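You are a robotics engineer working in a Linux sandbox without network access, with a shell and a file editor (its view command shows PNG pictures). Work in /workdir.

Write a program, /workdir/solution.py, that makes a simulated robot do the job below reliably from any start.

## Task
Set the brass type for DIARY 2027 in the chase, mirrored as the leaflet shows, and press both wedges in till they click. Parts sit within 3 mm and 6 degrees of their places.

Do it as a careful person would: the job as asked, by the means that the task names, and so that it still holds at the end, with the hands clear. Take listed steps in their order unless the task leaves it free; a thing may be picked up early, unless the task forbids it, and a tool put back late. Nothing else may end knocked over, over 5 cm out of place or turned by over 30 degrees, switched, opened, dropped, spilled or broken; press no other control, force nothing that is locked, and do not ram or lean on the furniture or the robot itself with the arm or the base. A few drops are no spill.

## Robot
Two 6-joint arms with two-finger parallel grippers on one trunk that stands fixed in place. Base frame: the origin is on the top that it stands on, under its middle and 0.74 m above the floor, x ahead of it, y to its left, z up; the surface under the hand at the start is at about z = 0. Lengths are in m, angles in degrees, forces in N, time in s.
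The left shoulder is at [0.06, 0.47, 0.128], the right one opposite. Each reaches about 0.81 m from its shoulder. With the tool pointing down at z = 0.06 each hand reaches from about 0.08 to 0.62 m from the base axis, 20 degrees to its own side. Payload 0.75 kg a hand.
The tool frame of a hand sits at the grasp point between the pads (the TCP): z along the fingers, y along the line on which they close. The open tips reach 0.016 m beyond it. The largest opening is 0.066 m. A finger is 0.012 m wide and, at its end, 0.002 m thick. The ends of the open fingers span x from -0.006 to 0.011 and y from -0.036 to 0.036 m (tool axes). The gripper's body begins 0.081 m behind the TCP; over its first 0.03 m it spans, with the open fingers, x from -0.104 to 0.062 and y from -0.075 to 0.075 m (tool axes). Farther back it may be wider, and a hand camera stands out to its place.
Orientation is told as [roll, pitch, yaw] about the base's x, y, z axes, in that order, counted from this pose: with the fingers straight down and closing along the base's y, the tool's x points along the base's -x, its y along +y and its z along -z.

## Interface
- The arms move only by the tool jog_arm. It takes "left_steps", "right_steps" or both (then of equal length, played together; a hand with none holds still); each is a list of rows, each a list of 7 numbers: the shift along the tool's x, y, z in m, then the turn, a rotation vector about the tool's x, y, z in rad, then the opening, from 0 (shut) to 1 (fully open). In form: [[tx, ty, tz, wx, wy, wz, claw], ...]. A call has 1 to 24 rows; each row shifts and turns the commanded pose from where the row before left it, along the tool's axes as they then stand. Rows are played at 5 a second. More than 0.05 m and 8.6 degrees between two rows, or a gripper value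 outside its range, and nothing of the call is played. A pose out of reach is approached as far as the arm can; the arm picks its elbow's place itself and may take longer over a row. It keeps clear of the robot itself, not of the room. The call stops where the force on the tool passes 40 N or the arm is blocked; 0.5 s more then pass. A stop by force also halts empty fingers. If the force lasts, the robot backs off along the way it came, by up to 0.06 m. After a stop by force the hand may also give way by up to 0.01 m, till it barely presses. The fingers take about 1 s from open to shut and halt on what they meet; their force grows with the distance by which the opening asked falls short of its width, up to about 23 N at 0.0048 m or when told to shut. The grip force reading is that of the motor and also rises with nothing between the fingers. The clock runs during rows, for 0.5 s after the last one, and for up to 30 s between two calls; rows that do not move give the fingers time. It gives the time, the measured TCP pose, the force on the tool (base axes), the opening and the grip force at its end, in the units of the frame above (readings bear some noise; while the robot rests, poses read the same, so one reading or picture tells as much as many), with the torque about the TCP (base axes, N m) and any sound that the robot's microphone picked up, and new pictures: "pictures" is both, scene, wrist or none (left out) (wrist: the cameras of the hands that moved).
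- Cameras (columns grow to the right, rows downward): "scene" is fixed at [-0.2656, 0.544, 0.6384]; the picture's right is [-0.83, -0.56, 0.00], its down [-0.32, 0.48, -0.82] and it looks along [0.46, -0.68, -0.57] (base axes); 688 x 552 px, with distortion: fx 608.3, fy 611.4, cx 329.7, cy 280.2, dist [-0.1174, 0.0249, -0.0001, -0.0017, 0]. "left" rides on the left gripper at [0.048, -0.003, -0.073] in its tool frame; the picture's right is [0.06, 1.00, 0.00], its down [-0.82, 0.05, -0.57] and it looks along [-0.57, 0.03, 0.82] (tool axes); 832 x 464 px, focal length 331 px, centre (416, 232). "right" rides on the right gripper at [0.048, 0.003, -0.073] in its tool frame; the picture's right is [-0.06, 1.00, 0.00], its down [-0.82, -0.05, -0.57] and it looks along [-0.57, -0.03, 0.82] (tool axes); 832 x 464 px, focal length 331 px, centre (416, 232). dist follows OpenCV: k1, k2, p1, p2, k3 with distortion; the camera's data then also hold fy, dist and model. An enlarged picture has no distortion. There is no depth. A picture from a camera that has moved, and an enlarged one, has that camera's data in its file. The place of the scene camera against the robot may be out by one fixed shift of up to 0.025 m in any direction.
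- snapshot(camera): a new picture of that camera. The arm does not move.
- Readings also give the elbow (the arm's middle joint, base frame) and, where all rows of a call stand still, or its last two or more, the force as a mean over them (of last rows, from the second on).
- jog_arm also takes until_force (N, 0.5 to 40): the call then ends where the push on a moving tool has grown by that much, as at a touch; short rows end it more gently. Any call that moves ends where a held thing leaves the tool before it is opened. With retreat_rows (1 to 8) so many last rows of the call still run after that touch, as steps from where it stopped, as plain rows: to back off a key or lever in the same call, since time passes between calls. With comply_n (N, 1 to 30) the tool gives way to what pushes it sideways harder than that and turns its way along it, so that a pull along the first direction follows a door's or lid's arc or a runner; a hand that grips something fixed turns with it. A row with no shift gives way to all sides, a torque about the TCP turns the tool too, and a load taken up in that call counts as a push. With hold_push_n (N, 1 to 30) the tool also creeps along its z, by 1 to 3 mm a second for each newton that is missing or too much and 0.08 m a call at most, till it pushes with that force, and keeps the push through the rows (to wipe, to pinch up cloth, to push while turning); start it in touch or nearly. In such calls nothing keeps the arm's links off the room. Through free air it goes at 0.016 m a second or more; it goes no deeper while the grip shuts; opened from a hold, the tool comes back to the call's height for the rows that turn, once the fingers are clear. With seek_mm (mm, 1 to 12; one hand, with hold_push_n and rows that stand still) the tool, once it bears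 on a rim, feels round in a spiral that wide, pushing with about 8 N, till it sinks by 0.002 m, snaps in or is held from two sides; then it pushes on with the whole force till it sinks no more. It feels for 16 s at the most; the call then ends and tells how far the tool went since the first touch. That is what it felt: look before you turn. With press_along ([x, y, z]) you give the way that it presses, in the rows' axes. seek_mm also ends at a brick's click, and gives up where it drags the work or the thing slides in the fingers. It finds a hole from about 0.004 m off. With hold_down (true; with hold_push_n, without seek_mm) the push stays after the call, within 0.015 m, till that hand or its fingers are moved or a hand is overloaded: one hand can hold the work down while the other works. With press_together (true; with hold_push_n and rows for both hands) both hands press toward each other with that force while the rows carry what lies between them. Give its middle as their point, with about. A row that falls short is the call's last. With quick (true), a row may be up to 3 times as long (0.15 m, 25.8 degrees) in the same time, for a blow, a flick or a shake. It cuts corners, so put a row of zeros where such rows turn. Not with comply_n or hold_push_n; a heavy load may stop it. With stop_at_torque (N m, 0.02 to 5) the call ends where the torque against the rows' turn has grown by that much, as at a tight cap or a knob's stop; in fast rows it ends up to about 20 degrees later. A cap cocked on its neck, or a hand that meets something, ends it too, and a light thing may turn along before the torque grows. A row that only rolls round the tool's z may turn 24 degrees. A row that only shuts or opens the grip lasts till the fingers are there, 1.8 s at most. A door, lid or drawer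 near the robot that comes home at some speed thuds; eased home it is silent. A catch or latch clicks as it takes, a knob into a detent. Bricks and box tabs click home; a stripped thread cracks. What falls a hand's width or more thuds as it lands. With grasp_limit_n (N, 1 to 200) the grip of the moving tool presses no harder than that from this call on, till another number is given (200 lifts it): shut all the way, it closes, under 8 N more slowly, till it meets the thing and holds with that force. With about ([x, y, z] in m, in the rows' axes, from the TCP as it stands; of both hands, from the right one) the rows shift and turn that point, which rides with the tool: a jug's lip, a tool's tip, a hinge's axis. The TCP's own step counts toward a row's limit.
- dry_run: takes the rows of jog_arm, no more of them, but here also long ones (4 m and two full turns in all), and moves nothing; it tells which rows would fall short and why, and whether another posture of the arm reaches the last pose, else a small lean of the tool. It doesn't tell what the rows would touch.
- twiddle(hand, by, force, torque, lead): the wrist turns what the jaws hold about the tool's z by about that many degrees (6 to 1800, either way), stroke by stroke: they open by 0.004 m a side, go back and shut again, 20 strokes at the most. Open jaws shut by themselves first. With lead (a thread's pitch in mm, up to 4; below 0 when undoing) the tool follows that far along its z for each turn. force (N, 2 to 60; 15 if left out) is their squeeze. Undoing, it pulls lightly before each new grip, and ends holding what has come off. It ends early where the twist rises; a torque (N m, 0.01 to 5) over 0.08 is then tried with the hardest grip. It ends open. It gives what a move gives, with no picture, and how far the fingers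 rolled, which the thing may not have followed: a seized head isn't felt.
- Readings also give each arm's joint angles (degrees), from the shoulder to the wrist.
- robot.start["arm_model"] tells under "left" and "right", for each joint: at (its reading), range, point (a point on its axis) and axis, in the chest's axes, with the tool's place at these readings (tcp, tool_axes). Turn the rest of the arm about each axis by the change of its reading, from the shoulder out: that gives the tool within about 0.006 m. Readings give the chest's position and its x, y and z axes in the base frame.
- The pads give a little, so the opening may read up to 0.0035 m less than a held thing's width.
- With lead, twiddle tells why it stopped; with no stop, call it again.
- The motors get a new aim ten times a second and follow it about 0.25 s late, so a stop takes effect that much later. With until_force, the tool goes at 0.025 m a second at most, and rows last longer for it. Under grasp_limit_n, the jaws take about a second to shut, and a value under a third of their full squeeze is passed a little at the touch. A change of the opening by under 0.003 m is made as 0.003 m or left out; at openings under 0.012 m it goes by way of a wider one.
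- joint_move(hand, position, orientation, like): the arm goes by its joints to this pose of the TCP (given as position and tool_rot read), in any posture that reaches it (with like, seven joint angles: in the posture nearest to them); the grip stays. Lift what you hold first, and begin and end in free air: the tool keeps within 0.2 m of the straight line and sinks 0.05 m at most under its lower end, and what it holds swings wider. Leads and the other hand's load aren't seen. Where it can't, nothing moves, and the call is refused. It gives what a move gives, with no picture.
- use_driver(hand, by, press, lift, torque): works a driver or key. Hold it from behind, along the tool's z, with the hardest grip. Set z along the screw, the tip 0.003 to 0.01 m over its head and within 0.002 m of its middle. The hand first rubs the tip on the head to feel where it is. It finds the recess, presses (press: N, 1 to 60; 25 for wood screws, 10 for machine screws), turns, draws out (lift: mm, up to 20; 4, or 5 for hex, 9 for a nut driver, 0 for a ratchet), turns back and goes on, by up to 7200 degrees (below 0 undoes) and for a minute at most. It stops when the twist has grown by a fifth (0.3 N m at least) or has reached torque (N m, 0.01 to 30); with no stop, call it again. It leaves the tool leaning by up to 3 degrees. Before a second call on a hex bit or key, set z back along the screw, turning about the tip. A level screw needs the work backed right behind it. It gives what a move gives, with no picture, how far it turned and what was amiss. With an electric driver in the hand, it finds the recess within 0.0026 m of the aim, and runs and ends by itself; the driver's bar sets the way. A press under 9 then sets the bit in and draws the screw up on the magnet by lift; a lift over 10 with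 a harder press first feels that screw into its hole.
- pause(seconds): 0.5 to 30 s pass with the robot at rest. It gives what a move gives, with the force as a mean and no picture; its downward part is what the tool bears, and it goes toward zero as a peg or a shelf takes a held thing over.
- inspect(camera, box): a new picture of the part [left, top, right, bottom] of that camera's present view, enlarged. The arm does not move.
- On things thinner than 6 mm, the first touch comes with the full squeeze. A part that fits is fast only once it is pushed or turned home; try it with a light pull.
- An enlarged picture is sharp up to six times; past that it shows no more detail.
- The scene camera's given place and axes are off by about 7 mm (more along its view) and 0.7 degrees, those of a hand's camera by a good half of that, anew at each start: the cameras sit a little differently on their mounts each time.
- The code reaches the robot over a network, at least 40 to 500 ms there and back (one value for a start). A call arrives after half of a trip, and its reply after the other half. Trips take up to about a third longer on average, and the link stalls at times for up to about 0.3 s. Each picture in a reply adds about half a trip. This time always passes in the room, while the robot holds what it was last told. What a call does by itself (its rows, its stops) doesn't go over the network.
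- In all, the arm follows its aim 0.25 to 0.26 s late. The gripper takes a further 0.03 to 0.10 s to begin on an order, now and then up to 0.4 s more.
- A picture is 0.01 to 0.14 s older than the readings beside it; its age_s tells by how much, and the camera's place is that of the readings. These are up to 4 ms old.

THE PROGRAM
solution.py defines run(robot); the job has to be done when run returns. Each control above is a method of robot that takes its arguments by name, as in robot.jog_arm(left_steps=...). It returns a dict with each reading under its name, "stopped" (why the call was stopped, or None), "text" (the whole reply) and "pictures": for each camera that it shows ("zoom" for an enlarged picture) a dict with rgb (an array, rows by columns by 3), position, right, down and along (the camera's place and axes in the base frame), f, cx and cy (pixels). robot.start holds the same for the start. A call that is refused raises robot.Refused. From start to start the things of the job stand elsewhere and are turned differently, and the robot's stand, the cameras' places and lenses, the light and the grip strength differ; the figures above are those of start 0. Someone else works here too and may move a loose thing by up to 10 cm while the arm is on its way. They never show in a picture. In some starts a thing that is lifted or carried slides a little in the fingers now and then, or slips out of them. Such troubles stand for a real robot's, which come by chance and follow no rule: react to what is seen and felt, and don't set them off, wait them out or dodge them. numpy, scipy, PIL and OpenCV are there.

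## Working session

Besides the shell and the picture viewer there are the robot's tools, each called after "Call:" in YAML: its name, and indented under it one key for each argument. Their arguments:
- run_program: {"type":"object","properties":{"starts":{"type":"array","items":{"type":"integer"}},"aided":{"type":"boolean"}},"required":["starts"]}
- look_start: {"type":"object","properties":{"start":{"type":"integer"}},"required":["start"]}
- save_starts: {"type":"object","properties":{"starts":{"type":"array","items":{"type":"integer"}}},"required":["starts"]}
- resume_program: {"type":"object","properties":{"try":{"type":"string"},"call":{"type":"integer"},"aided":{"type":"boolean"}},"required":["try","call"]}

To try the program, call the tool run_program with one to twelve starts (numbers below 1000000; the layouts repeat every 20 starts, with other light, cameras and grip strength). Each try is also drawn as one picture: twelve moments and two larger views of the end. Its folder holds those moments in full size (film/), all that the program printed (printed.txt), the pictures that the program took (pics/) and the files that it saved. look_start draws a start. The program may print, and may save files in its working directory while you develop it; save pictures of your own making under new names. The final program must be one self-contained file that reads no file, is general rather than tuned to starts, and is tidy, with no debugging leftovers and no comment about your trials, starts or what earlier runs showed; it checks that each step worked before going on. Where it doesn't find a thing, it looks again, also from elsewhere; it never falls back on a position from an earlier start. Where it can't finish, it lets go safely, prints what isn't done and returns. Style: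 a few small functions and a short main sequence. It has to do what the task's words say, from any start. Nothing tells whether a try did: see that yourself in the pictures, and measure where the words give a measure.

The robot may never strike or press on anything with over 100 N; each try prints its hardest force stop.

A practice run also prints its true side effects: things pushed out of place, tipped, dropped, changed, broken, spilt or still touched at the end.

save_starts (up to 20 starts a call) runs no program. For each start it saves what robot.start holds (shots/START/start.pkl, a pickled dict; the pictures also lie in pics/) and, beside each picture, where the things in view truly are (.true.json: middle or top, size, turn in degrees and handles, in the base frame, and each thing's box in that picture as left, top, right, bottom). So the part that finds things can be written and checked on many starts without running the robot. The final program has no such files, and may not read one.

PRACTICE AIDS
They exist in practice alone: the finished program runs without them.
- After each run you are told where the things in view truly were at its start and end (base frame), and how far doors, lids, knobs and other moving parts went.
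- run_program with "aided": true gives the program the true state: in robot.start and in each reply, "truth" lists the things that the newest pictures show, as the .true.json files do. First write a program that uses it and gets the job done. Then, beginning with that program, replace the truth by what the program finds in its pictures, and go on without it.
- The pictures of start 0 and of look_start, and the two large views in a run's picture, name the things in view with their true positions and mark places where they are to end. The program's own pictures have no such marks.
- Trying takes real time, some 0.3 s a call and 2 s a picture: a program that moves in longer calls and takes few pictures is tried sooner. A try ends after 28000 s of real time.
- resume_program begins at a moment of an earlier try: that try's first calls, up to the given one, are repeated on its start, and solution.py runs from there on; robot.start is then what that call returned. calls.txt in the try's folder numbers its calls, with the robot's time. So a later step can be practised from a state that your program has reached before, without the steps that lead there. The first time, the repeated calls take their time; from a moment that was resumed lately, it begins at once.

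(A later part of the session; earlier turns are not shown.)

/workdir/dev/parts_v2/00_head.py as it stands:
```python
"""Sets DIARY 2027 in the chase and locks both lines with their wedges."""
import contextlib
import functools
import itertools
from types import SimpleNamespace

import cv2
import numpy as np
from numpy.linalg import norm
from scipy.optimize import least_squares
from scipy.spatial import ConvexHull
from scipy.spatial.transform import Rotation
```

```bash
cd /workdir && cat parts/00_head.py parts/10_geometry.py parts/15_faces.py parts/20_shapes.py parts/30_fit.py | cut -c1-260
```

```text
"""Sets DIARY 2027 in the chase and locks both lines with their wedges."""
import collections
import contextlib
import functools
import itertools
from types import SimpleNamespace

import cv2
import numpy as np
from numpy.linalg import norm
from scipy.optimize import least_squares
from scipy.spatial import ConvexHull
from scipy.spatial.transform import Rotation


# ---------------------------------------------------------------- geometry

MM = 1e-3
DEG = np.pi / 180
X, Y, Z = np.eye(3)


def pose(rotation=np.eye(3), position=(0, 0, 0)):
    matrix = np.zeros(np.shape(rotation)[:-2] + (4, 4))
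    matrix[..., :3, :3], matrix[..., :3, 3], matrix[..., 3, 3] = rotation, position, 1
    return matrix


def rotation_of(vector):
    return cv2.Rodrigues(np.asarray(vector, float))[0]


def vector_of(matrix):
    return Rotation.from_matrix(matrix[:3, :3]).as_rotvec()


def shift(x=0.0, y=0.0, z=0.0):
    return pose(position=(x, y, z))


def turn(axis, angle):
    return pose(rotation_of(axis * angle))


def inverse(matrix):
    return np.linalg.inv(matrix)


def apply(matrix, points):
    return np.asarray(points) @ matrix[:3, :3].T + matrix[:3, 3]


def nudge(matrix, step):
    """Shifts a pose by step[:3] and turns it about its own origin by step[3:]."""
    return pose(rotation_of(step[3:]) @ matrix[:3, :3], matrix[:3, 3] + step[:3])


def step_between(a, b):
    return np.r_[b[:3, 3] - a[:3, 3], vector_of(b @ inverse(a))]


def gap_between(a, b):
    step = step_between(a, b)
    return norm(step[:3]), norm(step[3:])


def unit(vectors):
    return vectors / np.maximum(norm(vectors, axis=-1, keepdims=True), 1e-12)


def heading(matrix):
    return np.arctan2(matrix[1, 0], matrix[0, 0])


def corners(low, high):
    return np.array(list(itertools.product(*zip(low, high))))


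# ---------------------------------------------------------------- the type faces

# Outlines of the mirrored faces in tenths of a millimetre; a slash begins a counter.
FACES = {
    "D": "91,93 1,93 -23,91 -48,84 -60,77 -71,68 -81,54 -87,35 -91,16 -91,-11 -88,-30 -84,-47 -77,-60 -65,-74 "
         "-50,-84 -24,-92 -1,-93 91,-93 90,-83 68,-79 67,-73 68,79 91,83 / 25,79 24,-77 5,-78 -13,-77 -27,-70 "
         "-34,-62 -41,-48 -47,-17 -47,11 -42,35 -34,57 -21,70 -4,77",
    "I": "-40,93 -40,83 -19,80 -19,-79 -40,-83 -40,-93 40,-93 40,-83 19,-79 19,79 40,83 40,93",
    "A": "-18,93 -78,-78 -91,-83 -91,-93 -16,-93 -16,-83 -35,-79 -19,-31 43,-31 61,-80 39,-83 39,-93 91,-93 91,-83 "
         "78,-79 18,93 / 12,65 39,-15 -12,-16",
    "R": "91,93 49,93 -10,93 -33,87 -43,82 -53,74 -59,64 -63,48 -62,29 -60,19 -57,12 -48,0 -29,-11 -63,-64 -72,-77 "
         "-91,-83 -91,-93 -37,-93 10,-15 28,-15 29,-79 8,-83 8,-93 89,-93 88,-83 69,-79 69,78 90,82 / -11,73 6,78 "
         "29,77 29,1 -1,2 -12,6 -18,13 -21,22 -23,34 -22,57 -18,67",
    "Y": "-86,93 -85,83 -69,80 -62,66 -58,57 -55,51 -21,-20 -21,-79 -48,-83 -47,-93 43,-93 43,-83 17,-79 17,-20 "
         "67,79 85,83 86,93 1,93 1,83 22,80 -14,2 -50,79 -30,83 -29,93",
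    "2": "66,88 24,93 -12,92 -35,87 -48,81 -61,71 -68,57 -69,41 -66,25 -58,10 -43,-5 39,-62 -73,-62 -74,-93 73,-93 "
         "74,-67 17,-21 -3,-2 -14,17 -18,31 -19,43 -18,56 -12,69 -2,76 10,80 28,79 42,74 50,49 66,45",
    "0": "0,93 -16,92 -31,87 -44,80 -55,70 -63,57 -69,38 -74,5 -71,-28 -66,-48 -60,-63 -51,-75 -38,-84 -24,-90 "
         "-5,-93 17,-91 31,-87 44,-80 55,-70 63,-56 69,-38 74,-5 72,21 69,40 63,57 55,70 45,80 32,88 17,92 / 0,80 "
         "7,79 14,73 20,59 23,29 24,-8 22,-41 18,-65 10,-78 -1,-80 -7,-78 -13,-72 -20,-54 -23,-22 -23,18 -21,45 "
         "-16,67 -8,78",
    "7": "-73,93 -73,82 16,-93 57,-93 -39,63 51,62 59,39 73,39 73,93",
    "E": "-70,93 -70,45 -58,43 -57,51 -54,77 -24,78 16,78 16,10 -29,10 -33,30 -45,30 -45,-28 -33,-27 -29,-6 16,-6 "
         "16,-77 -12,-78 -61,-77 -63,-70 -69,-41 -81,-41 -79,-93 81,-93 81,-83 59,-79 58,80 80,83 81,93",
    "P": "-15,92 -31,90 -47,86 -55,81 -65,74 -71,64 -76,48 -76,27 -71,8 -62,-5 -50,-14 -34,-18 -19,-21 11,-20 11,-79 "
         "-18,-83 -18,-93 73,-93 74,-83 53,-79 53,79 75,82 76,90 / -18,75 -6,77 11,77 11,-4 -9,-4 -18,-1 -26,5 "
         "-31,15 -34,36 -32,57 -27,68",
    "6": "-60,88 -60,45 -45,45 -39,71 -18,80 -4,78 7,71 15,57 22,36 25,14 2,19 -20,20 -41,15 -57,7 -67,-4 -73,-23 "
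         "-73,-47 -68,-63 -59,-76 -51,-81 -41,-87 -25,-92 3,-93 17,-91 32,-86 47,-77 56,-67 65,-51 71,-33 73,-11 "
         "73,11 70,30 63,50 54,65 44,74 30,84 14,90 -2,93 -20,93 / 24,0 24,-30 21,-49 16,-65 11,-73 4,-79 -6,-80 "
         "-14,-77 -21,-70 -25,-49 -25,-26 -21,-10 -14,-2 -5,3 9,3",
}


# ---------------------------------------------------------------- shapes

ANY = np.zeros(3)
DARKER = np.array([-0.4, -0.4, -0.2])
LESS_RED = np.array([-1.0, 1.0, 0.0])
CHASE_HALF = np.array([70.5, 48, 10]) * MM
CHASE_BARS = np.array([(-70.5, -54.5, -48, 48), (54.5, 70.5, -48, 48), (-54.5, 54.5, -48, -36),
                       (-54.5, 54.5, -10, 10), (-54.5, 54.5, 36, 48)]) * MM
SLOT_END, SLOT_SIDE, SLOT_FLOOR, RIM = 54.5 * MM, 23 * MM, 10 * MM, 20 * MM


def edge_rows(a, b, left, right, outline, crease, length, weight=1.0):
    """Cuts an edge into short pieces.

    Seen from outside, the face with the normal `left` lies to the left of a -> b. `outline` and
    `crease` say how the colour changes on leaving that face, when one face or both are in view.
    """
    a, b = np.asarray(a, float), np.asarray(b, float)
    count = max(1, round(norm(b - a) / length))
    along = (b - a) / count
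    return [np.r_[a + along * (k + 0.5), along, left, right, outline, crease, weight * min(1, norm(along) / length)]
            for k in range(count)]


def ring(points):
    return zip(points, np.roll(points, -1, 0))


def rectangle(x0, x1, y0, y1, z):
    return np.array([[x0, y0, z], [x1, y0, z], [x1, y1, z], [x0, y1, z]])


def flat_edges(points, contrast, length, weight=1.0):
    return [row for a, b in ring(points) for row in edge_rows(a, b, Z, Z, contrast, contrast, length, weight)]


def chase_shape():
    """The top of the chase: two end bars, three long bars and the HEAD label."""
    bevel = np.array([1, -1, 1, -1]) * 0.45 * MM
    rows = flat_edges(rectangle(-30, 30, 37, 47, 20.1) * MM, LESS_RED, 5 * MM)
    for bar in CHASE_BARS:
        rows += flat_edges(rectangle(*bar + bevel, RIM), DARKER, 7 * MM)
    return SimpleNamespace(edges=np.array(rows), faint=0.02, slack=0.2 * MM)


def solid_edges(points, outline, crease, length, weight=1.0):
    """The edges of the convex body that has these corners."""
    hull = ConvexHull(points)
    normals = hull.equations[:, :3]
    rows = []
    for face, others in enumerate(hull.neighbors):
        for k, other in enumerate(others):
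            if other > face and normals[face] @ normals[other] < 0.999:
                a, b = points[np.delete(hull.simplices[face], k)]
                if np.cross(normals[face], b - a) @ (points[hull.simplices[face, k]] - a) < 0:
                    a, b = b, a
                rows += edge_rows(a, b, normals[face], normals[other], outline, crease, length, weight)
    return rows


def type_shape(name):
    rings = [np.array([point.split(",") for point in text.split()], float) / 10 for text in FACES[name].split("/")]
    half = np.array([round(np.ptp(rings[0][:, 0]) * 2) / 4 + 1.5, 12.5, 11.5]) * MM
    face, shoulder = 11.5 * MM, 10 * MM
    rows = []
    for a, b in itertools.chain(*[ring(points * MM) for points in rings]):
        wall = unit(np.cross(np.r_[b - a, 0], Z))
        rows += edge_rows(np.r_[a, face], np.r_[b, face], Z, wall, DARKER, DARKER, 3 * MM)
        rows += edge_rows(np.r_[b, shoulder], np.r_[a, shoulder], wall, wall, DARKER, DARKER, 3 * MM, 0.3)
    x, y = half[:2]
    body = np.r_[rectangle(-x, x, -y, y, shoulder - 0.2 * MM), rectangle(-x, x, -y, y, -10.7 * MM)]
    rows += solid_edges(body, ANY, ANY, 4 * MM, 0.6)
    turns = [0, np.pi] if name in "I0" else [0]
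    return SimpleNamespace(edges=np.array(rows), faint=0.03, slack=0.16 * MM, half=half, rings=rings,
                           twins=[turn(Z, angle) for angle in turns], core=(body[4] + 0.4 * MM, body[2] - 0.4 * MM))


def quad_shape():
    half = np.array([12, 12.5, 10]) * MM
    rows = solid_edges(corners(-half, half), ANY, ANY, 4 * MM)
    return SimpleNamespace(edges=np.array(rows), faint=0.008, slack=0.2 * MM, half=half,
                           twins=[np.eye(4)] + [turn(axis, np.pi) for axis in (X, Y, Z)])


def wedge_shape():
    body = np.r_[rectangle(-7, 7, -12.5, 12.5, 13), rectangle(-7, 7, -12.5, 12.5, -6),
                 rectangle(-3.5, 3.5, -11.65, 11.65, -13)] * MM
    edges = np.array(solid_edges(body, LESS_RED, ANY, 2.5 * MM))
    return SimpleNamespace(edges=edges, faint=0.02, slack=0.12 * MM, half=np.array([7, 12.5, 13]) * MM,
                           twins=[np.eye(4), turn(Z, np.pi)])


def finger_shape(opening):
    """The outline of both fingertips as a hand's camera sees it, about the middle of the tips."""
    outline = np.array([[-14.1, 2.5, -25], [-5.1, 0, 0], [5.1, 0, 0], [5.1, 1.5, 0], [8.9, 10.5, -20]]) * MM
    rows = []
    for side in (1, -1):
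        points = (outline + [0, opening / 2 - 0.15 * MM, 0]) * [1, side, 1]
        for a, b, weight in zip(points, points[1:], (0.5, 2, 2, 0.2)):
            rows += edge_rows(a, b, X - Z, X - Z, side * DARKER, side * DARKER, 2 * MM, weight)
    return SimpleNamespace(edges=np.array(rows), faint=0.05, slack=0.1 * MM)


SHAPES = {name: type_shape(name) for name in FACES}
SHAPES.update(quad=quad_shape(), wedge=wedge_shape(), chase=chase_shape(), brass=SimpleNamespace(half=np.full(3, 13 * MM)))


# ---------------------------------------------------------------- fitting shapes to pictures

class View:
    """A hand camera's picture, its colours as log ratios, and that camera's pose in the base frame."""

    def __init__(self, picture, camera):
        self.rgb, self.f, self.camera = picture["rgb"], picture["f"], camera
        self.centre = np.array([picture["cx"], picture["cy"]]) - 0.5
        self.smooth = cv2.GaussianBlur(self.rgb.astype(np.float32), (0, 0), 0.7)
        self.log = np.log(self.smooth + 20)
        self.free = np.ones(self.rgb.shape[:2], np.uint8)
        ratios = -np.diff(np.log(cv2.GaussianBlur(self.smooth, (0, 0), 0.7) + 8), axis=2)
        neutral = (np.abs(ratios).max(2) < 0.22) & (self.smooth[..., 1] > 65)
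        cast = np.median(ratios[neutral][::7], axis=0) if neutral.sum() > 3000 else 0
        self.redness, self.yellowness = np.moveaxis(ratios - cast, 2, 0)
        self.grey = np.maximum(np.abs(self.redness), np.abs(self.yellowness)) < 0.2

    def pixel(self, points):
        """Pixels of points that are given in the camera's frame."""
        return points[..., :2] / np.maximum(points[..., 2:], 1e-4) * self.f + self.centre

    def on_plane(self, pixels, height):
        flat = (np.asarray(pixels, float) - self.centre) / self.f
        rays = np.concatenate([flat, np.ones_like(flat[..., :1])], -1) @ self.camera[:3, :3].T
        eye = self.camera[:3, 3]
        return eye + rays * (height - eye[2]) / np.minimum(rays[..., 2:], -1e-3)

    def shows(self, spot, radius):
        """Tells whether a cube about a point of the base frame is all in the free part of the picture."""
        pixels = self.pixel(apply(inverse(self.camera), spot + corners([-radius] * 3, [radius] * 3)))
        return sample(self.free, np.clip(pixels, -9, 9999), cv2.INTER_NEAREST).all()

    def hide(self, points):
        outline = cv2.convexHull(self.pixel(points).astype(np.int32))
        cv2.fillConvexPoly(self.free, outline, 0)


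def sample(image, pixels, mode=cv2.INTER_LINEAR):
    grid = pixels.reshape(len(pixels), -1, 2).astype(np.float32)
    return cv2.remap(image, grid, None, mode).reshape(pixels.shape[:-1] + image.shape[2:])


def behind(points, box):
    """Tells which points of the camera's frame lie behind a box (pose, low, high)."""
    to_box = inverse(box[0])
    eye = to_box[:3, 3]
    rays = apply(to_box, points) - eye + 1e-12
    crossings = np.array([(box[1] - eye) / rays, (box[2] - eye) / rays])
    enter, leave = crossings.min(0).max(1), crossings.max(0).min(1)
    return (enter < leave) & (enter < 1) & (leave > 0)


def visible_edges(view, shape, place, boxes):
    """Gives the middles, picture tangents, expected contrasts and weights of the edges in view."""
    middle, along, left, right, outline, crease = shape.edges[:, :18].reshape(-1, 6, 3).transpose(1, 0, 2)
    sight = unit(inverse(place)[:3, 3] - middle)
    sees_left, sees_right = (left * sight).sum(1) > 0.03, (right * sight).sum(1) > 0.03
    contrast = np.where((sees_left & sees_right)[:, None], crease, outline * np.where(sees_left, 1, -1)[:, None])
    points = apply(place, middle)
    tangent = view.pixel(apply(place, middle + along / 2)) - view.pixel(apply(place, middle - along / 2))
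    keep = (sees_left | sees_right) & (points[:, 2] > 0.02) & (norm(tangent, axis=1) > 0.4)
    keep &= sample(view.free, view.pixel(points), cv2.INTER_NEAREST) > 0
    for box in list(boxes) + ([(place, *shape.core)] if hasattr(shape, "core") else []):
        keep &= ~behind(points, box)
    return points[keep], tangent[keep], contrast[keep], shape.edges[keep, 18]


def edge_peaks(view, pixels, tangent, normal, contrast, reach, faint):
    """Looks across each edge for the steps in the picture that could be it."""
    pitch = max(0.5, reach / 30)
    across = np.arange(-int(reach / pitch) - 3, int(reach / pitch) + 4) * pitch
    grid = (pixels[:, None, None] + across[:, None, None] * normal[:, None, None]
            + np.linspace(-0.42, 0.42, 7)[:, None] * tangent[:, None, None])
    light = ((sample(view.smooth, grid) + 20) ** 2).mean(2)
    slope = np.gradient(light, pitch, axis=1) / cv2.blur(2 * light, (int(14 / pitch) | 1, 1))
    slope -= 0.7 * cv2.blur(slope, (int(12 / pitch) | 1, 1))
    energy = cv2.GaussianBlur((slope ** 2).mean(2), (int(4 / pitch) | 1, 1), 1 / pitch)
    signed = np.maximum((slope * contrast[:, None]).sum(2), 0)
    response = np.where(contrast.any(1)[:, None], signed, np.sqrt(energy))
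    clear = cv2.erode(sample(view.free, grid, cv2.INTER_NEAREST).min(2), np.ones((1, 7), np.uint8))
    before, here, after = response[:, :-2], response[:, 1:-1], response[:, 2:]
    strength = here / (here + faint) * ((here > before) & (here >= after)) * clear[:, 1:-1]
    offset = across[1:-1] + pitch * 0.5 * (before - after) / np.minimum(before - 2 * here + after, -1e-9)
    best = np.argsort(-strength, axis=1)[:, :5]
    return np.take_along_axis(offset, best, 1), np.take_along_axis(strength, best, 1) ** 2


def consensus(offset, strength, weight, jacobian, prior, pull, reach, floor, tries):
    """Finds, from many starts, the step of the pose that puts most edges on a peak."""
    rng = np.random.default_rng(0)
    spread = np.linalg.inv(prior + jacobian.T @ jacobian / len(jacobian) / (0.35 * reach) ** 2 * 3)
    steps = rng.multivariate_normal(np.zeros(6), spread, tries, method="cholesky")
    steps[0] = 0
    outer = (jacobian[:, :, None] * jacobian[:, None]).reshape(-1, 36)
    for width in np.geomspace(max(0.3 * reach, floor), floor, 7).tolist() + [floor] * 2:
        miss = offset - (steps @ jacobian.T)[..., None]
        fit = strength / (1 + (miss / width) ** 2) ** 2
        pick = fit.argmax(2)
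        trust = fit.max(2) * weight / width ** 2
        aim = offset[np.arange(len(offset)), pick]
        information = (trust @ outer).reshape(-1, 6, 6) + prior
        steps = np.linalg.solve(information, ((trust * aim) @ jacobian + prior @ pull)[..., None])[..., 0]
    support = (fit.max(2) * weight).sum(1)
    best = np.argmax(support - 0.5 * np.einsum("mi,ij,mj->m", steps - pull, prior, steps - pull))
    return steps[best], support[best], information[best]


def fit_shape(view, shape, guess, reach=3 * MM, spread=(10 * MM, 6 * DEG), boxes=(), tries=24):
    """Refines the pose of a shape in the camera's frame until its edges lie on those in the picture."""
    prior = np.diag(1 / np.repeat(spread, 3) ** 2) if np.size(spread) == 2 else spread
    found = SimpleNamespace(pose=guess, score=0.0, seen=0.0, information=prior)
    for reach in (reach, max(reach / 3, 0.8 * MM), 0.6 * MM):
        points, tangent, contrast, weight = visible_edges(view, shape, found.pose, boxes)
        if len(points) < 8:
            found.score = 0.0
            break
        normal = unit(tangent[:, ::-1] * [-1, 1])
        scale = view.f / points[:, 2].mean()
        pixels = max(reach * scale, 3.0)
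        offset, strength = edge_peaks(view, view.pixel(points), tangent, normal, contrast, pixels, shape.faint)
        slope = np.c_[normal, -(normal * points[:, :2]).sum(1) / points[:, 2]] * view.f / points[:, 2:]
        jacobian = np.c_[slope, np.cross(points - found.pose[:3, 3], slope)]
        step, support, found.information = consensus(
            offset, strength, weight, jacobian, prior, step_between(found.pose, guess),
            pixels, max(1.0, shape.slack * scale), tries)
        found.pose, found.score, found.seen = nudge(found.pose, step), support / weight.sum(), weight.sum()
        tries = max(1, tries // 4)
    return found
```

```bash
cd /workdir && cat parts/40_kinematics.py parts/45_room.py parts/50_arm.py parts/60_chase.py
```

```text
# ---------------------------------------------------------------- kinematics

UPPER_ARM, KINK, FOREARM, WRIST = np.hypot(0.3, 0.06), np.arctan2(0.06, 0.3), 0.3, 0.1997
JOINT_LOW = np.radians([-150, -95, 31, -110, 14, -168])
JOINT_HIGH = np.radians([150, 66, 168, 110, 121, 168])
JOINT_STIFFNESS = np.array([200, 200, 200, 60, 100, 60])
DOWN = np.diag([-1.0, 1.0, -1.0])
FULL_OPENING = 66 * MM
TIP = shift(3.5 * MM, 0, 15.7 * MM)


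def spin(axis, angles):
    """Rotation matrices about one of the three axes, for an array of angles."""
    i, j = (axis + 1) % 3, (axis + 2) % 3
    matrices = np.zeros(np.shape(angles) + (3, 3))
    matrices[..., axis, axis] = 1
    matrices[..., i, i] = matrices[..., j, j] = np.cos(angles)
    matrices[..., j, i] = np.sin(angles)
    matrices[..., i, j] = -np.sin(angles)
    return matrices


def forward(joints, shoulder):
    """Gives the tool's pose and the elbow's position."""
    q = np.moveaxis(joints, -1, 0)
    elbow = shoulder + (spin(2, q[0]) @ spin(1, q[1] + KINK))[..., 2] * UPPER_ARM
    forearm = spin(2, q[0]) @ spin(1, q[1] + q[2])
    axes = forearm @ spin(2, q[3]) @ spin(1, q[4]) @ spin(2, q[5])
    return pose(axes, elbow + forearm[..., 2] * FOREARM + axes[..., 2] * WRIST), elbow


def backward(tool, shoulder):
    """Gives the joints for a tool pose; out of reach, the elbow comes out straight."""
    x, y, z = np.moveaxis(tool[..., :3, 3] - WRIST * tool[..., :3, 2] - shoulder, -1, 0)
    bend = np.arccos(np.clip((x * x + y * y + z * z - UPPER_ARM ** 2 - FOREARM ** 2) / (2 * UPPER_ARM * FOREARM), -1, 1))
    lean = np.arctan2(np.hypot(x, y), z) - np.arctan2(FOREARM * np.sin(bend), UPPER_ARM + FOREARM * np.cos(bend))
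    waist = np.arctan2(y, x)
    m = np.swapaxes(spin(2, waist) @ spin(1, lean + bend), -1, -2) @ tool[..., :3, :3]
    return np.stack([waist, lean - KINK, bend + KINK, np.arctan2(m[..., 1, 2], m[..., 0, 2]),
                     np.arccos(np.clip(m[..., 2, 2], -1, 1)), np.arctan2(m[..., 2, 1], -m[..., 2, 0])], -1)


def leeway(joints):
    """The angle that is left to the nearest joint limit."""
    return np.minimum(joints - JOINT_LOW, JOINT_HIGH - joints).min(-1)


def eased(count):
    return (1 - np.cos(np.linspace(0, np.pi, count + 1)[1:])) / 2


# ---------------------------------------------------------------- keeping clear of things

def block(frame, half, radius=0.0):
    """An obstacle: a box about a pose, rounded off by a radius."""
    return SimpleNamespace(pose=frame, half=np.array(half, float), radius=radius)


def fixtures():
    """The table, the post in the middle of the robot and the two arm bases."""
    blocks = [block(shift(0.3, 0, -0.5), [1, 1, 0.5]), block(shift(0, 0, 0.03), [0, 0, 0.045], 0.047),
              block(shift(0, 0, 0.1) @ turn(Y, -18 * DEG) @ shift(z=0.3), [0, 0, 0.3], 0.03)]
    for y in (0.47, -0.47):
        blocks += [block(shift(0.06, y, 0.06), [0, 0, 0.06], 0.065), block(shift(0.072, y), [0.079, 0.089, 0.084], 0.016)]
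    return blocks


def finger_section(height):
    """How far a finger extends along x and y, at a height above its end (mm)."""
    return (-5.1 - 0.36 * height, 5.1 + 0.19 * height), (0.1 * height, min(1.5 + 0.5 * height, 42))


def balls_in(low, high, radius):
    axes = [np.linspace(a + radius, b - radius, int((b - a) / radius / 1.8) + 1) for a, b in zip(low, high)]
    return [[*centre, radius + 4] for centre in itertools.product(*axes)]


@functools.lru_cache
def hand_balls(opening):
    """Balls (x, y, z, radius) that fill the hand, in the grip's frame."""
    balls = (balls_in([-33, -75, -130], [27, 75, -95], 14) + balls_in([-107, -38, -155], [-25, 38, -97], 14)
             + balls_in([22, -24, -130], [59, 24, -86], 12) + [[0, 0, z, 42] for z in (-150, -185, -216)])
    for height in (0, 3, 6, 10, 15, 20, 26, 33, 41, 50, 60, 72, 85):
        (x0, x1), (y0, y1) = finger_section(height)
        radius = 0.12 * height
        for x, y, side in itertools.product(np.linspace(x0 + radius, x1 - radius, 3), (y0 + radius, y1 - radius), (1, -1)):
            balls.append([x, side * (opening / MM / 2 + y), -height, radius])
    return np.array(balls) * MM


def distances(points, radii, blocks, far=30 * MM):
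    """How far each ball is from the nearest block, up to `far`."""
    nearest = np.full(points.shape[:-1], far)
    radii = np.broadcast_to(radii, nearest.shape)
    low, high = points.reshape(-1, 3).min(0), points.reshape(-1, 3).max(0)
    for item in blocks:
        extent = np.abs(item.pose[:3, :3]) @ item.half + item.radius + far
        centre = item.pose[:3, 3]
        if np.all(centre + extent + radii.max() > low) and np.all(centre - extent - radii.max() < high):
            near = points[..., 2] - radii < centre[2] + extent[2]
            outside = np.abs((points[near] - centre) @ item.pose[:3, :3]) - item.half
            distance = norm(np.maximum(outside, 0), axis=1) + np.minimum(outside.max(1), 0)
            nearest[near] = np.minimum(nearest[near], distance - item.radius - radii[near])
    return nearest


def hand_clearance(grips, opening, blocks, load=np.zeros((0, 4))):
    balls = np.r_[hand_balls(opening), load]
    points = balls[:, :3] @ np.swapaxes(grips[:, :3, :3], 1, 2) + grips[:, None, :3, 3]
    return distances(points, balls[:, 3], blocks).min(1)


def forearm_clearance(arm, joints, blocks):
    tools, elbows = forward(joints + arm.offsets, arm.shoulder)
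    wrists = tools[:, :3, 3] - WRIST * tools[:, :3, 2]
    return distances(np.linspace(elbows, wrists, 6), 0.04, blocks).min(0)


def clearance(arm, joints, blocks):
    load = np.zeros((0, 4))
    if arm.held:
        half = SHAPES[arm.held.name].half
        load = np.c_[apply(arm.in_hand, corners(-half, half)), np.full(8, 2 * MM)]
    return np.minimum(hand_clearance(arm.grip(joints), arm.opening, blocks, load), forearm_clearance(arm, joints, blocks))


def route(arm, goal, blocks):
    """Gives joint angles to sweep through, ending at the goal, that keep the arm clear."""
    start = arm.joints
    margins = np.minimum(clearance(arm, np.array([start, goal]), blocks) - 2 * MM, 15 * MM)

    def passable(way):
        path = np.concatenate([np.linspace(a, b, int(np.abs(b - a).max() / (2.5 * DEG)) + 3)
                               for a, b in zip([start] + way, way)])
        spots = arm.grip(path)[:, :3, 3]
        needed = np.min([margin + 0.1 * norm(spots - end, axis=1) for margin, end in zip(margins, spots[[0, -1]])], 0)
        return (leeway(path).min() > min(0, *leeway(path[[0, -1]])) - 2 * DEG
                and np.all(clearance(arm, path, blocks) >= np.minimum(needed, 15 * MM)))

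    def ways():
        yield [goal]
        for rise in (0.03, 0.06, 0.1, 0.15):
            lifted = [arm.solve(shift(z=rise) @ arm.grip(joints)) for joints in (start, goal)]
            yield [(start + goal + lifted[0] + lifted[1]) / 4 - [0, rise, 0, 0, 0, 0], goal]
            yield lifted + [goal]
        rng = np.random.default_rng(0)
        for scale in np.linspace(0.1, 0.5, 200):
            yield [start + (goal - start) * part + rng.normal(0, scale, 6) for part in (0.2, 0.8)] + [goal]

    for way in ways():
        if passable(way):
            return way
    raise Trouble(f"no clear way for the {arm.name} arm")


# ---------------------------------------------------------------- the arms

USUAL_LAG = np.radians([[0.2, 2.0, 0.8, 0.3, 0.3, 0.3], [-0.2, 0.3, -0.25, -0.3, -0.3, -0.3]])


class Trouble(Exception):
    """A step did not go as planned."""


class Arm:
    """One arm. Its poses are those of the grip: the middle between the ends of the two fingers."""

    def __init__(self, robot, name):
        self.robot, self.name, self.side = robot, name, 1 if name == "left" else -1
        self.shoulder = np.array([0.06, 0.47 * self.side, 0.128])
        self.offsets, self.tip = np.zeros(6), TIP
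        self.lag, self.barred = USUAL_LAG.copy(), []
        self.opening, self.held, self.synced, self.clicks = FULL_OPENING, None, False, 0
        self.read(robot.start)
        self.command = self.joints.copy()
        picture = robot.start["pictures"][name]
        axes = np.c_[picture["right"], picture["down"], picture["along"]]
        self.mount = inverse(self.grip()) @ pose(Rotation.from_matrix(axes).as_matrix(), picture["position"])
        self.focal, self.frame = picture["f"], np.array(picture["rgb"].shape[1::-1])

    def read(self, reply):
        self.reply = reply
        axes = Rotation.from_euler("xyz", reply[self.name + "_tool_rot"], degrees=True).as_matrix() @ DOWN
        self.joints = backward(pose(axes, reply[self.name + "_position"]), self.shoulder)
        self.width = reply[self.name + "_grip_width"]
        self.force = np.array(reply.get(self.name + "_mean force", reply[self.name + "_force"]))
        self.clicks += any(sound in str(reply.get("heard")) for sound in ("snap", "click"))

    def grip(self, joints=None):
        return forward((self.joints if joints is None else joints) + self.offsets, self.shoulder)[0] @ self.tip

    def solve(self, grip):
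        return backward(grip @ inverse(self.tip), self.shoulder) - self.offsets

    def spare(self, joints):
        """The angle that is left to the joint limits, and to postures that the arm has failed to reach."""
        return np.min([leeway(joints)] + [np.abs(joints - other).max(-1) - 8 * DEG for other in self.barred], 0)

    def sync(self):
        """Makes the commanded pose known again by a joint move to a pose just above the present one."""
        joints = np.clip(self.joints - [0, 2 * DEG, 0, 0, 0, 0], JOINT_LOW, JOINT_HIGH)
        tool = forward(joints, self.shoulder)[0]
        like = np.insert(np.degrees(joints) * [-self.side, 1, 1, -self.side, 1, -self.side], 2, 0)
        angles = Rotation.from_matrix(tool[:3, :3] @ DOWN).as_euler("xyz", degrees=True)
        with contextlib.suppress(self.robot.Refused):
            self.read(self.robot.joint_move(hand=self.name, position=tool[:3, 3].tolist(), orientation=angles.tolist(),
                                            like=like.tolist()))
            self.command, self.synced = joints, not self.reply["stopped"]

    def play(self, commands):
        """Sends commanded joint angles as rows of tool steps."""
        rows = []
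        for aim in commands:
            count = int((np.abs(aim - self.command) / np.radians([3, 3, 3.5, 6, 6, 8])).max()) + 1
            while True:
                tools = forward(np.linspace(self.command, aim, count + 1), self.shoulder)[0]
                steps = np.array([np.r_[step[:3, 3], vector_of(step)] for step in inverse(tools[:-1]) @ tools[1:]])
                if norm(steps[:, :3], axis=1).max() < 0.048 and norm(steps[:, 3:], axis=1).max() < 8.4 * DEG:
                    break
                count += 1
            rows += steps.tolist()
            self.command = aim
        rows = [row + [self.opening / FULL_OPENING] for row in rows + [[0.0] * 6] * 2]
        for part in np.array_split(rows, (len(rows) + 23) // 24):
            self.read(self.robot.jog_arm(**{self.name + "_steps": part.tolist()}))
            short = "out of reach" in self.reply["text"]
            if short:
                self.barred.append(self.command)
            if short or self.reply["stopped"]:
                self.command, self.synced, self.lag = self.joints - USUAL_LAG[1], False, USUAL_LAG.copy()
                raise Trouble(f"the {self.name} arm did not get there: {self.reply['stopped'] or 'out of reach'}")

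    def follow(self, path, free=True):
        """Moves through joint angles, leading each joint by the lag that it shows in free air."""
        commands, command, last, sense = [], self.command, self.joints, np.full(6, -1)
        for joints in path:
            moves = np.abs(joints - last) > 0.025 * DEG
            sense = np.where(moves, joints > last, sense)
            command = np.where(moves, joints - self.lag[sense, range(6)], command)
            last = np.where(moves, joints, last)
            commands.append(command)
        self.play(commands)
        for joint in np.flatnonzero((sense >= 0) & free):
            self.lag[sense[joint], joint] = self.joints[joint] - self.command[joint]
        self.lag = np.clip(self.lag, USUAL_LAG - 2 * DEG, USUAL_LAG + 2 * DEG)

    def sweep(self, goal, pace=1.0):
        """Goes straight through joint space, starting and ending gently."""
        gap = goal - self.joints
        rows = max((np.abs(gap) / np.radians([2, 2, 2.3, 4, 4, 5])).max() / pace, 1)
        self.follow(self.joints + eased(int(np.ceil(rows)))[:, None] * gap)

    def slide(self, goal, stride=8 * MM, free=True):
        """Moves the grip along a straight line."""
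        start = self.grip()
        step = step_between(start, goal)
        count = int(np.ceil(max(norm(step[:3]) / stride, norm(step[3:]) / (3 * DEG), 1)))
        self.follow(self.solve(np.array([nudge(start, step * part) for part in eased(count)])), free=free)

    def settle(self, goal, tolerance=1.2 * MM):
        """Slides to a pose and corrects what the joints' friction leaves over."""
        for _ in range(5):
            self.slide(goal)
            if norm(step_between(self.grip(), goal) * [1, 1, 0.7, 0.02, 0.02, 0.03]) < tolerance:
                break

    def push(self, grip, force):
        """Loads the soft joints so that the grip, resting on something in this pose, pushes with a force."""
        joints = self.solve(grip)
        torques = (self.grip(joints + 1e-4 * np.eye(6))[:, :3, 3] - grip[:3, 3]) @ force / 1e-4
        self.play([joints - self.lag[np.int32(torques > 0), range(6)] + torques / JOINT_STIFFNESS])

    def open(self, opening):
        if opening != self.opening:
            self.opening = opening
            self.play([])

    def look(self, zoom=1, middle=(416, 116)):
        if zoom == 1:
            picture = self.robot.snapshot(camera=self.name)["pictures"][self.name]
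        else:
            size = np.rint(self.frame / zoom)
            low = np.rint(np.clip(np.array(middle) - size / 2, 0, self.frame - size))
            picture = self.robot.inspect(camera=self.name, box=np.r_[low, low + size].astype(int).tolist())
            picture = picture["pictures"]["zoom"]
        view = View(picture, self.grip() @ self.mount)
        view.arm, view.joints, view.width = self, self.joints, self.width
        self.orient(view)
        return view

    def orient(self, view):
        """Gives a view its camera's pose and blanks the fingers, by the present calibration."""
        view.camera = self.grip(view.joints) @ self.mount
        view.free[:] = 1
        finger = np.array([[x, y, -height] for height in (0, 70) for x, y in itertools.product(*finger_section(height))])
        finger = (finger[:, None] + corners([-0.5, -0.3, 0], [0.5, 0.5, 0.5])).reshape(-1, 3) * MM
        for side in (1, -1):
            view.hide(apply(inverse(self.mount), (finger + Y * view.width / 2) * [1, side, 1]))

    def aimed(self, target, distance, axes, row=90):
        """The grip's poses, one for each set of axes, that have a target in the free part of the picture."""
        sight = unit(np.array([0, row - self.frame[1] / 2, self.focal])) * distance
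        return pose(axes, target - axes @ apply(self.mount, sight))


# ---------------------------------------------------------------- finding the chase, calibrating on it

def blobs(mask, smallest):
    """The pixels (column, row) of each patch of a mask."""
    _, labels, stats, _ = cv2.connectedComponentsWithStats(mask.astype(np.uint8))
    return [np.argwhere(labels[y:y + h, x:x + w] == k)[:, ::-1] + [x, y]
            for k, (x, y, w, h, area) in enumerate(stats) if k and area >= smallest]


def oblong(points):
    """The middle, the long and short side and the heading of the rectangle round some points."""
    middle, sides, angle = cv2.minAreaRect((points[:, :2] / MM).astype(np.float32))
    return np.array(middle) * MM, max(sides) * MM, min(sides) * MM, (angle + 90 * (sides[1] > sides[0])) * DEG


def doubt(view, flat, height, tilt, yaw):
    """Turns the doubts about a pose in the base frame into a prior in the camera's frame."""
    axes = np.kron(np.eye(2), view.camera[:3, :3])
    return axes.T @ np.diag(1 / np.array([flat, flat, height, tilt, tilt, yaw]) ** 2) @ axes


def spot_chase(view):
    """Finds the chase by its red label; gives the best fit in the camera's frame, or None."""
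    red = (view.redness - 0.6 * view.yellowness > 0.36) & (view.free > 0)
    gap = int(view.f / view.camera[2, 3] * 5 * MM) | 1
    fits = []
    for pixels in blobs(cv2.morphologyEx(red.astype(np.uint8), cv2.MORPH_CLOSE, np.ones((gap, gap))), 60):
        middle, long, short, along = oblong(view.on_plane(pixels, 20 * MM))
        if 45 * MM < long < 78 * MM and 6 * MM < short < 16 * MM:
            for yaw in (along, along + np.pi):
                guess = inverse(view.camera) @ shift(*middle) @ turn(Z, yaw) @ shift(y=-42 * MM)
                guess[:3, 3] *= np.clip(59.5 * MM / long, 0.9, 1.1)
                rough = fit_shape(view, SHAPES["chase"], guess, 7 * MM, (15 * MM, 4 * DEG), tries=60)
                fits.append(fit_shape(view, SHAPES["chase"], rough.pose, 2 * MM))
    return max((fit for fit in fits if fit.score > 0.3 and fit.seen > 70), key=lambda fit: fit.score * fit.seen,
               default=None)


def locate_fingers(arm, views):
    """Finds where the camera sits against the fingertips."""
    fits = []
    for view in views:
        view.free[:] = 1
        fits.append(fit_shape(view, finger_shape(FULL_OPENING), inverse(arm.mount), 9 * MM, (6 * MM, 0.3 * DEG), tries=200))
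    fits = sorted(fits, key=lambda fit: -fit.score)[:len(fits) // 2 + 1]
    steps = [step_between(fits[0].pose, fit.pose) for fit in fits]
    arm.mount = inverse(nudge(fits[0].pose, np.median(steps, axis=0)))
    for view in views:
        arm.orient(view)


def solve_offsets(arms, sightings, chase):
    """Finds the joint offsets that make all sightings of the chase agree; gives its pose and their misfits."""
    sizes = np.r_[np.radians([2.5, 1.5, 1.5, 5, 3, 5]), [0.7 * MM] * 3, [0.3 * DEG] * 3]
    floor = np.diag(np.r_[0.25 * MM, 0.25 * MM, 0.5 * MM, 0.6 * DEG, 0.6 * DEG, 0.15 * DEG] ** 2)
    weights = [np.linalg.cholesky(np.linalg.inv(4 * np.linalg.inv(fit.information) + floor)).T for _, fit in sightings]

    def adopt(values):
        for arm, errors in zip(arms, values[3:].reshape(len(arms), -1) * sizes):
            arm.offsets, arm.tip = errors[:6], nudge(TIP, errors[6:])
        return nudge(chase, np.r_[values[:2] * 0.05, 0, 0, 0, values[2] * 0.2])

    def misfits(values):
        where = adopt(values)
        return np.array([weight @ step_between(fit.pose, inverse(view.arm.grip(view.joints) @ view.arm.mount) @ where)
                         for (view, fit), weight in zip(sightings, weights)])

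    values, trust = np.zeros(3 + len(sizes) * len(arms)), np.ones((len(sightings), 1))
    for _ in range(5):
        values = least_squares(lambda v: np.r_[(misfits(v) * trust).ravel(), v], values, max_nfev=4).x
        errors = norm(misfits(values), axis=1)
        trust = 1 / np.sqrt(1 + (errors[:, None] / max(3, 0.7 * np.median(errors))) ** 2)
    return adopt(values), errors
```

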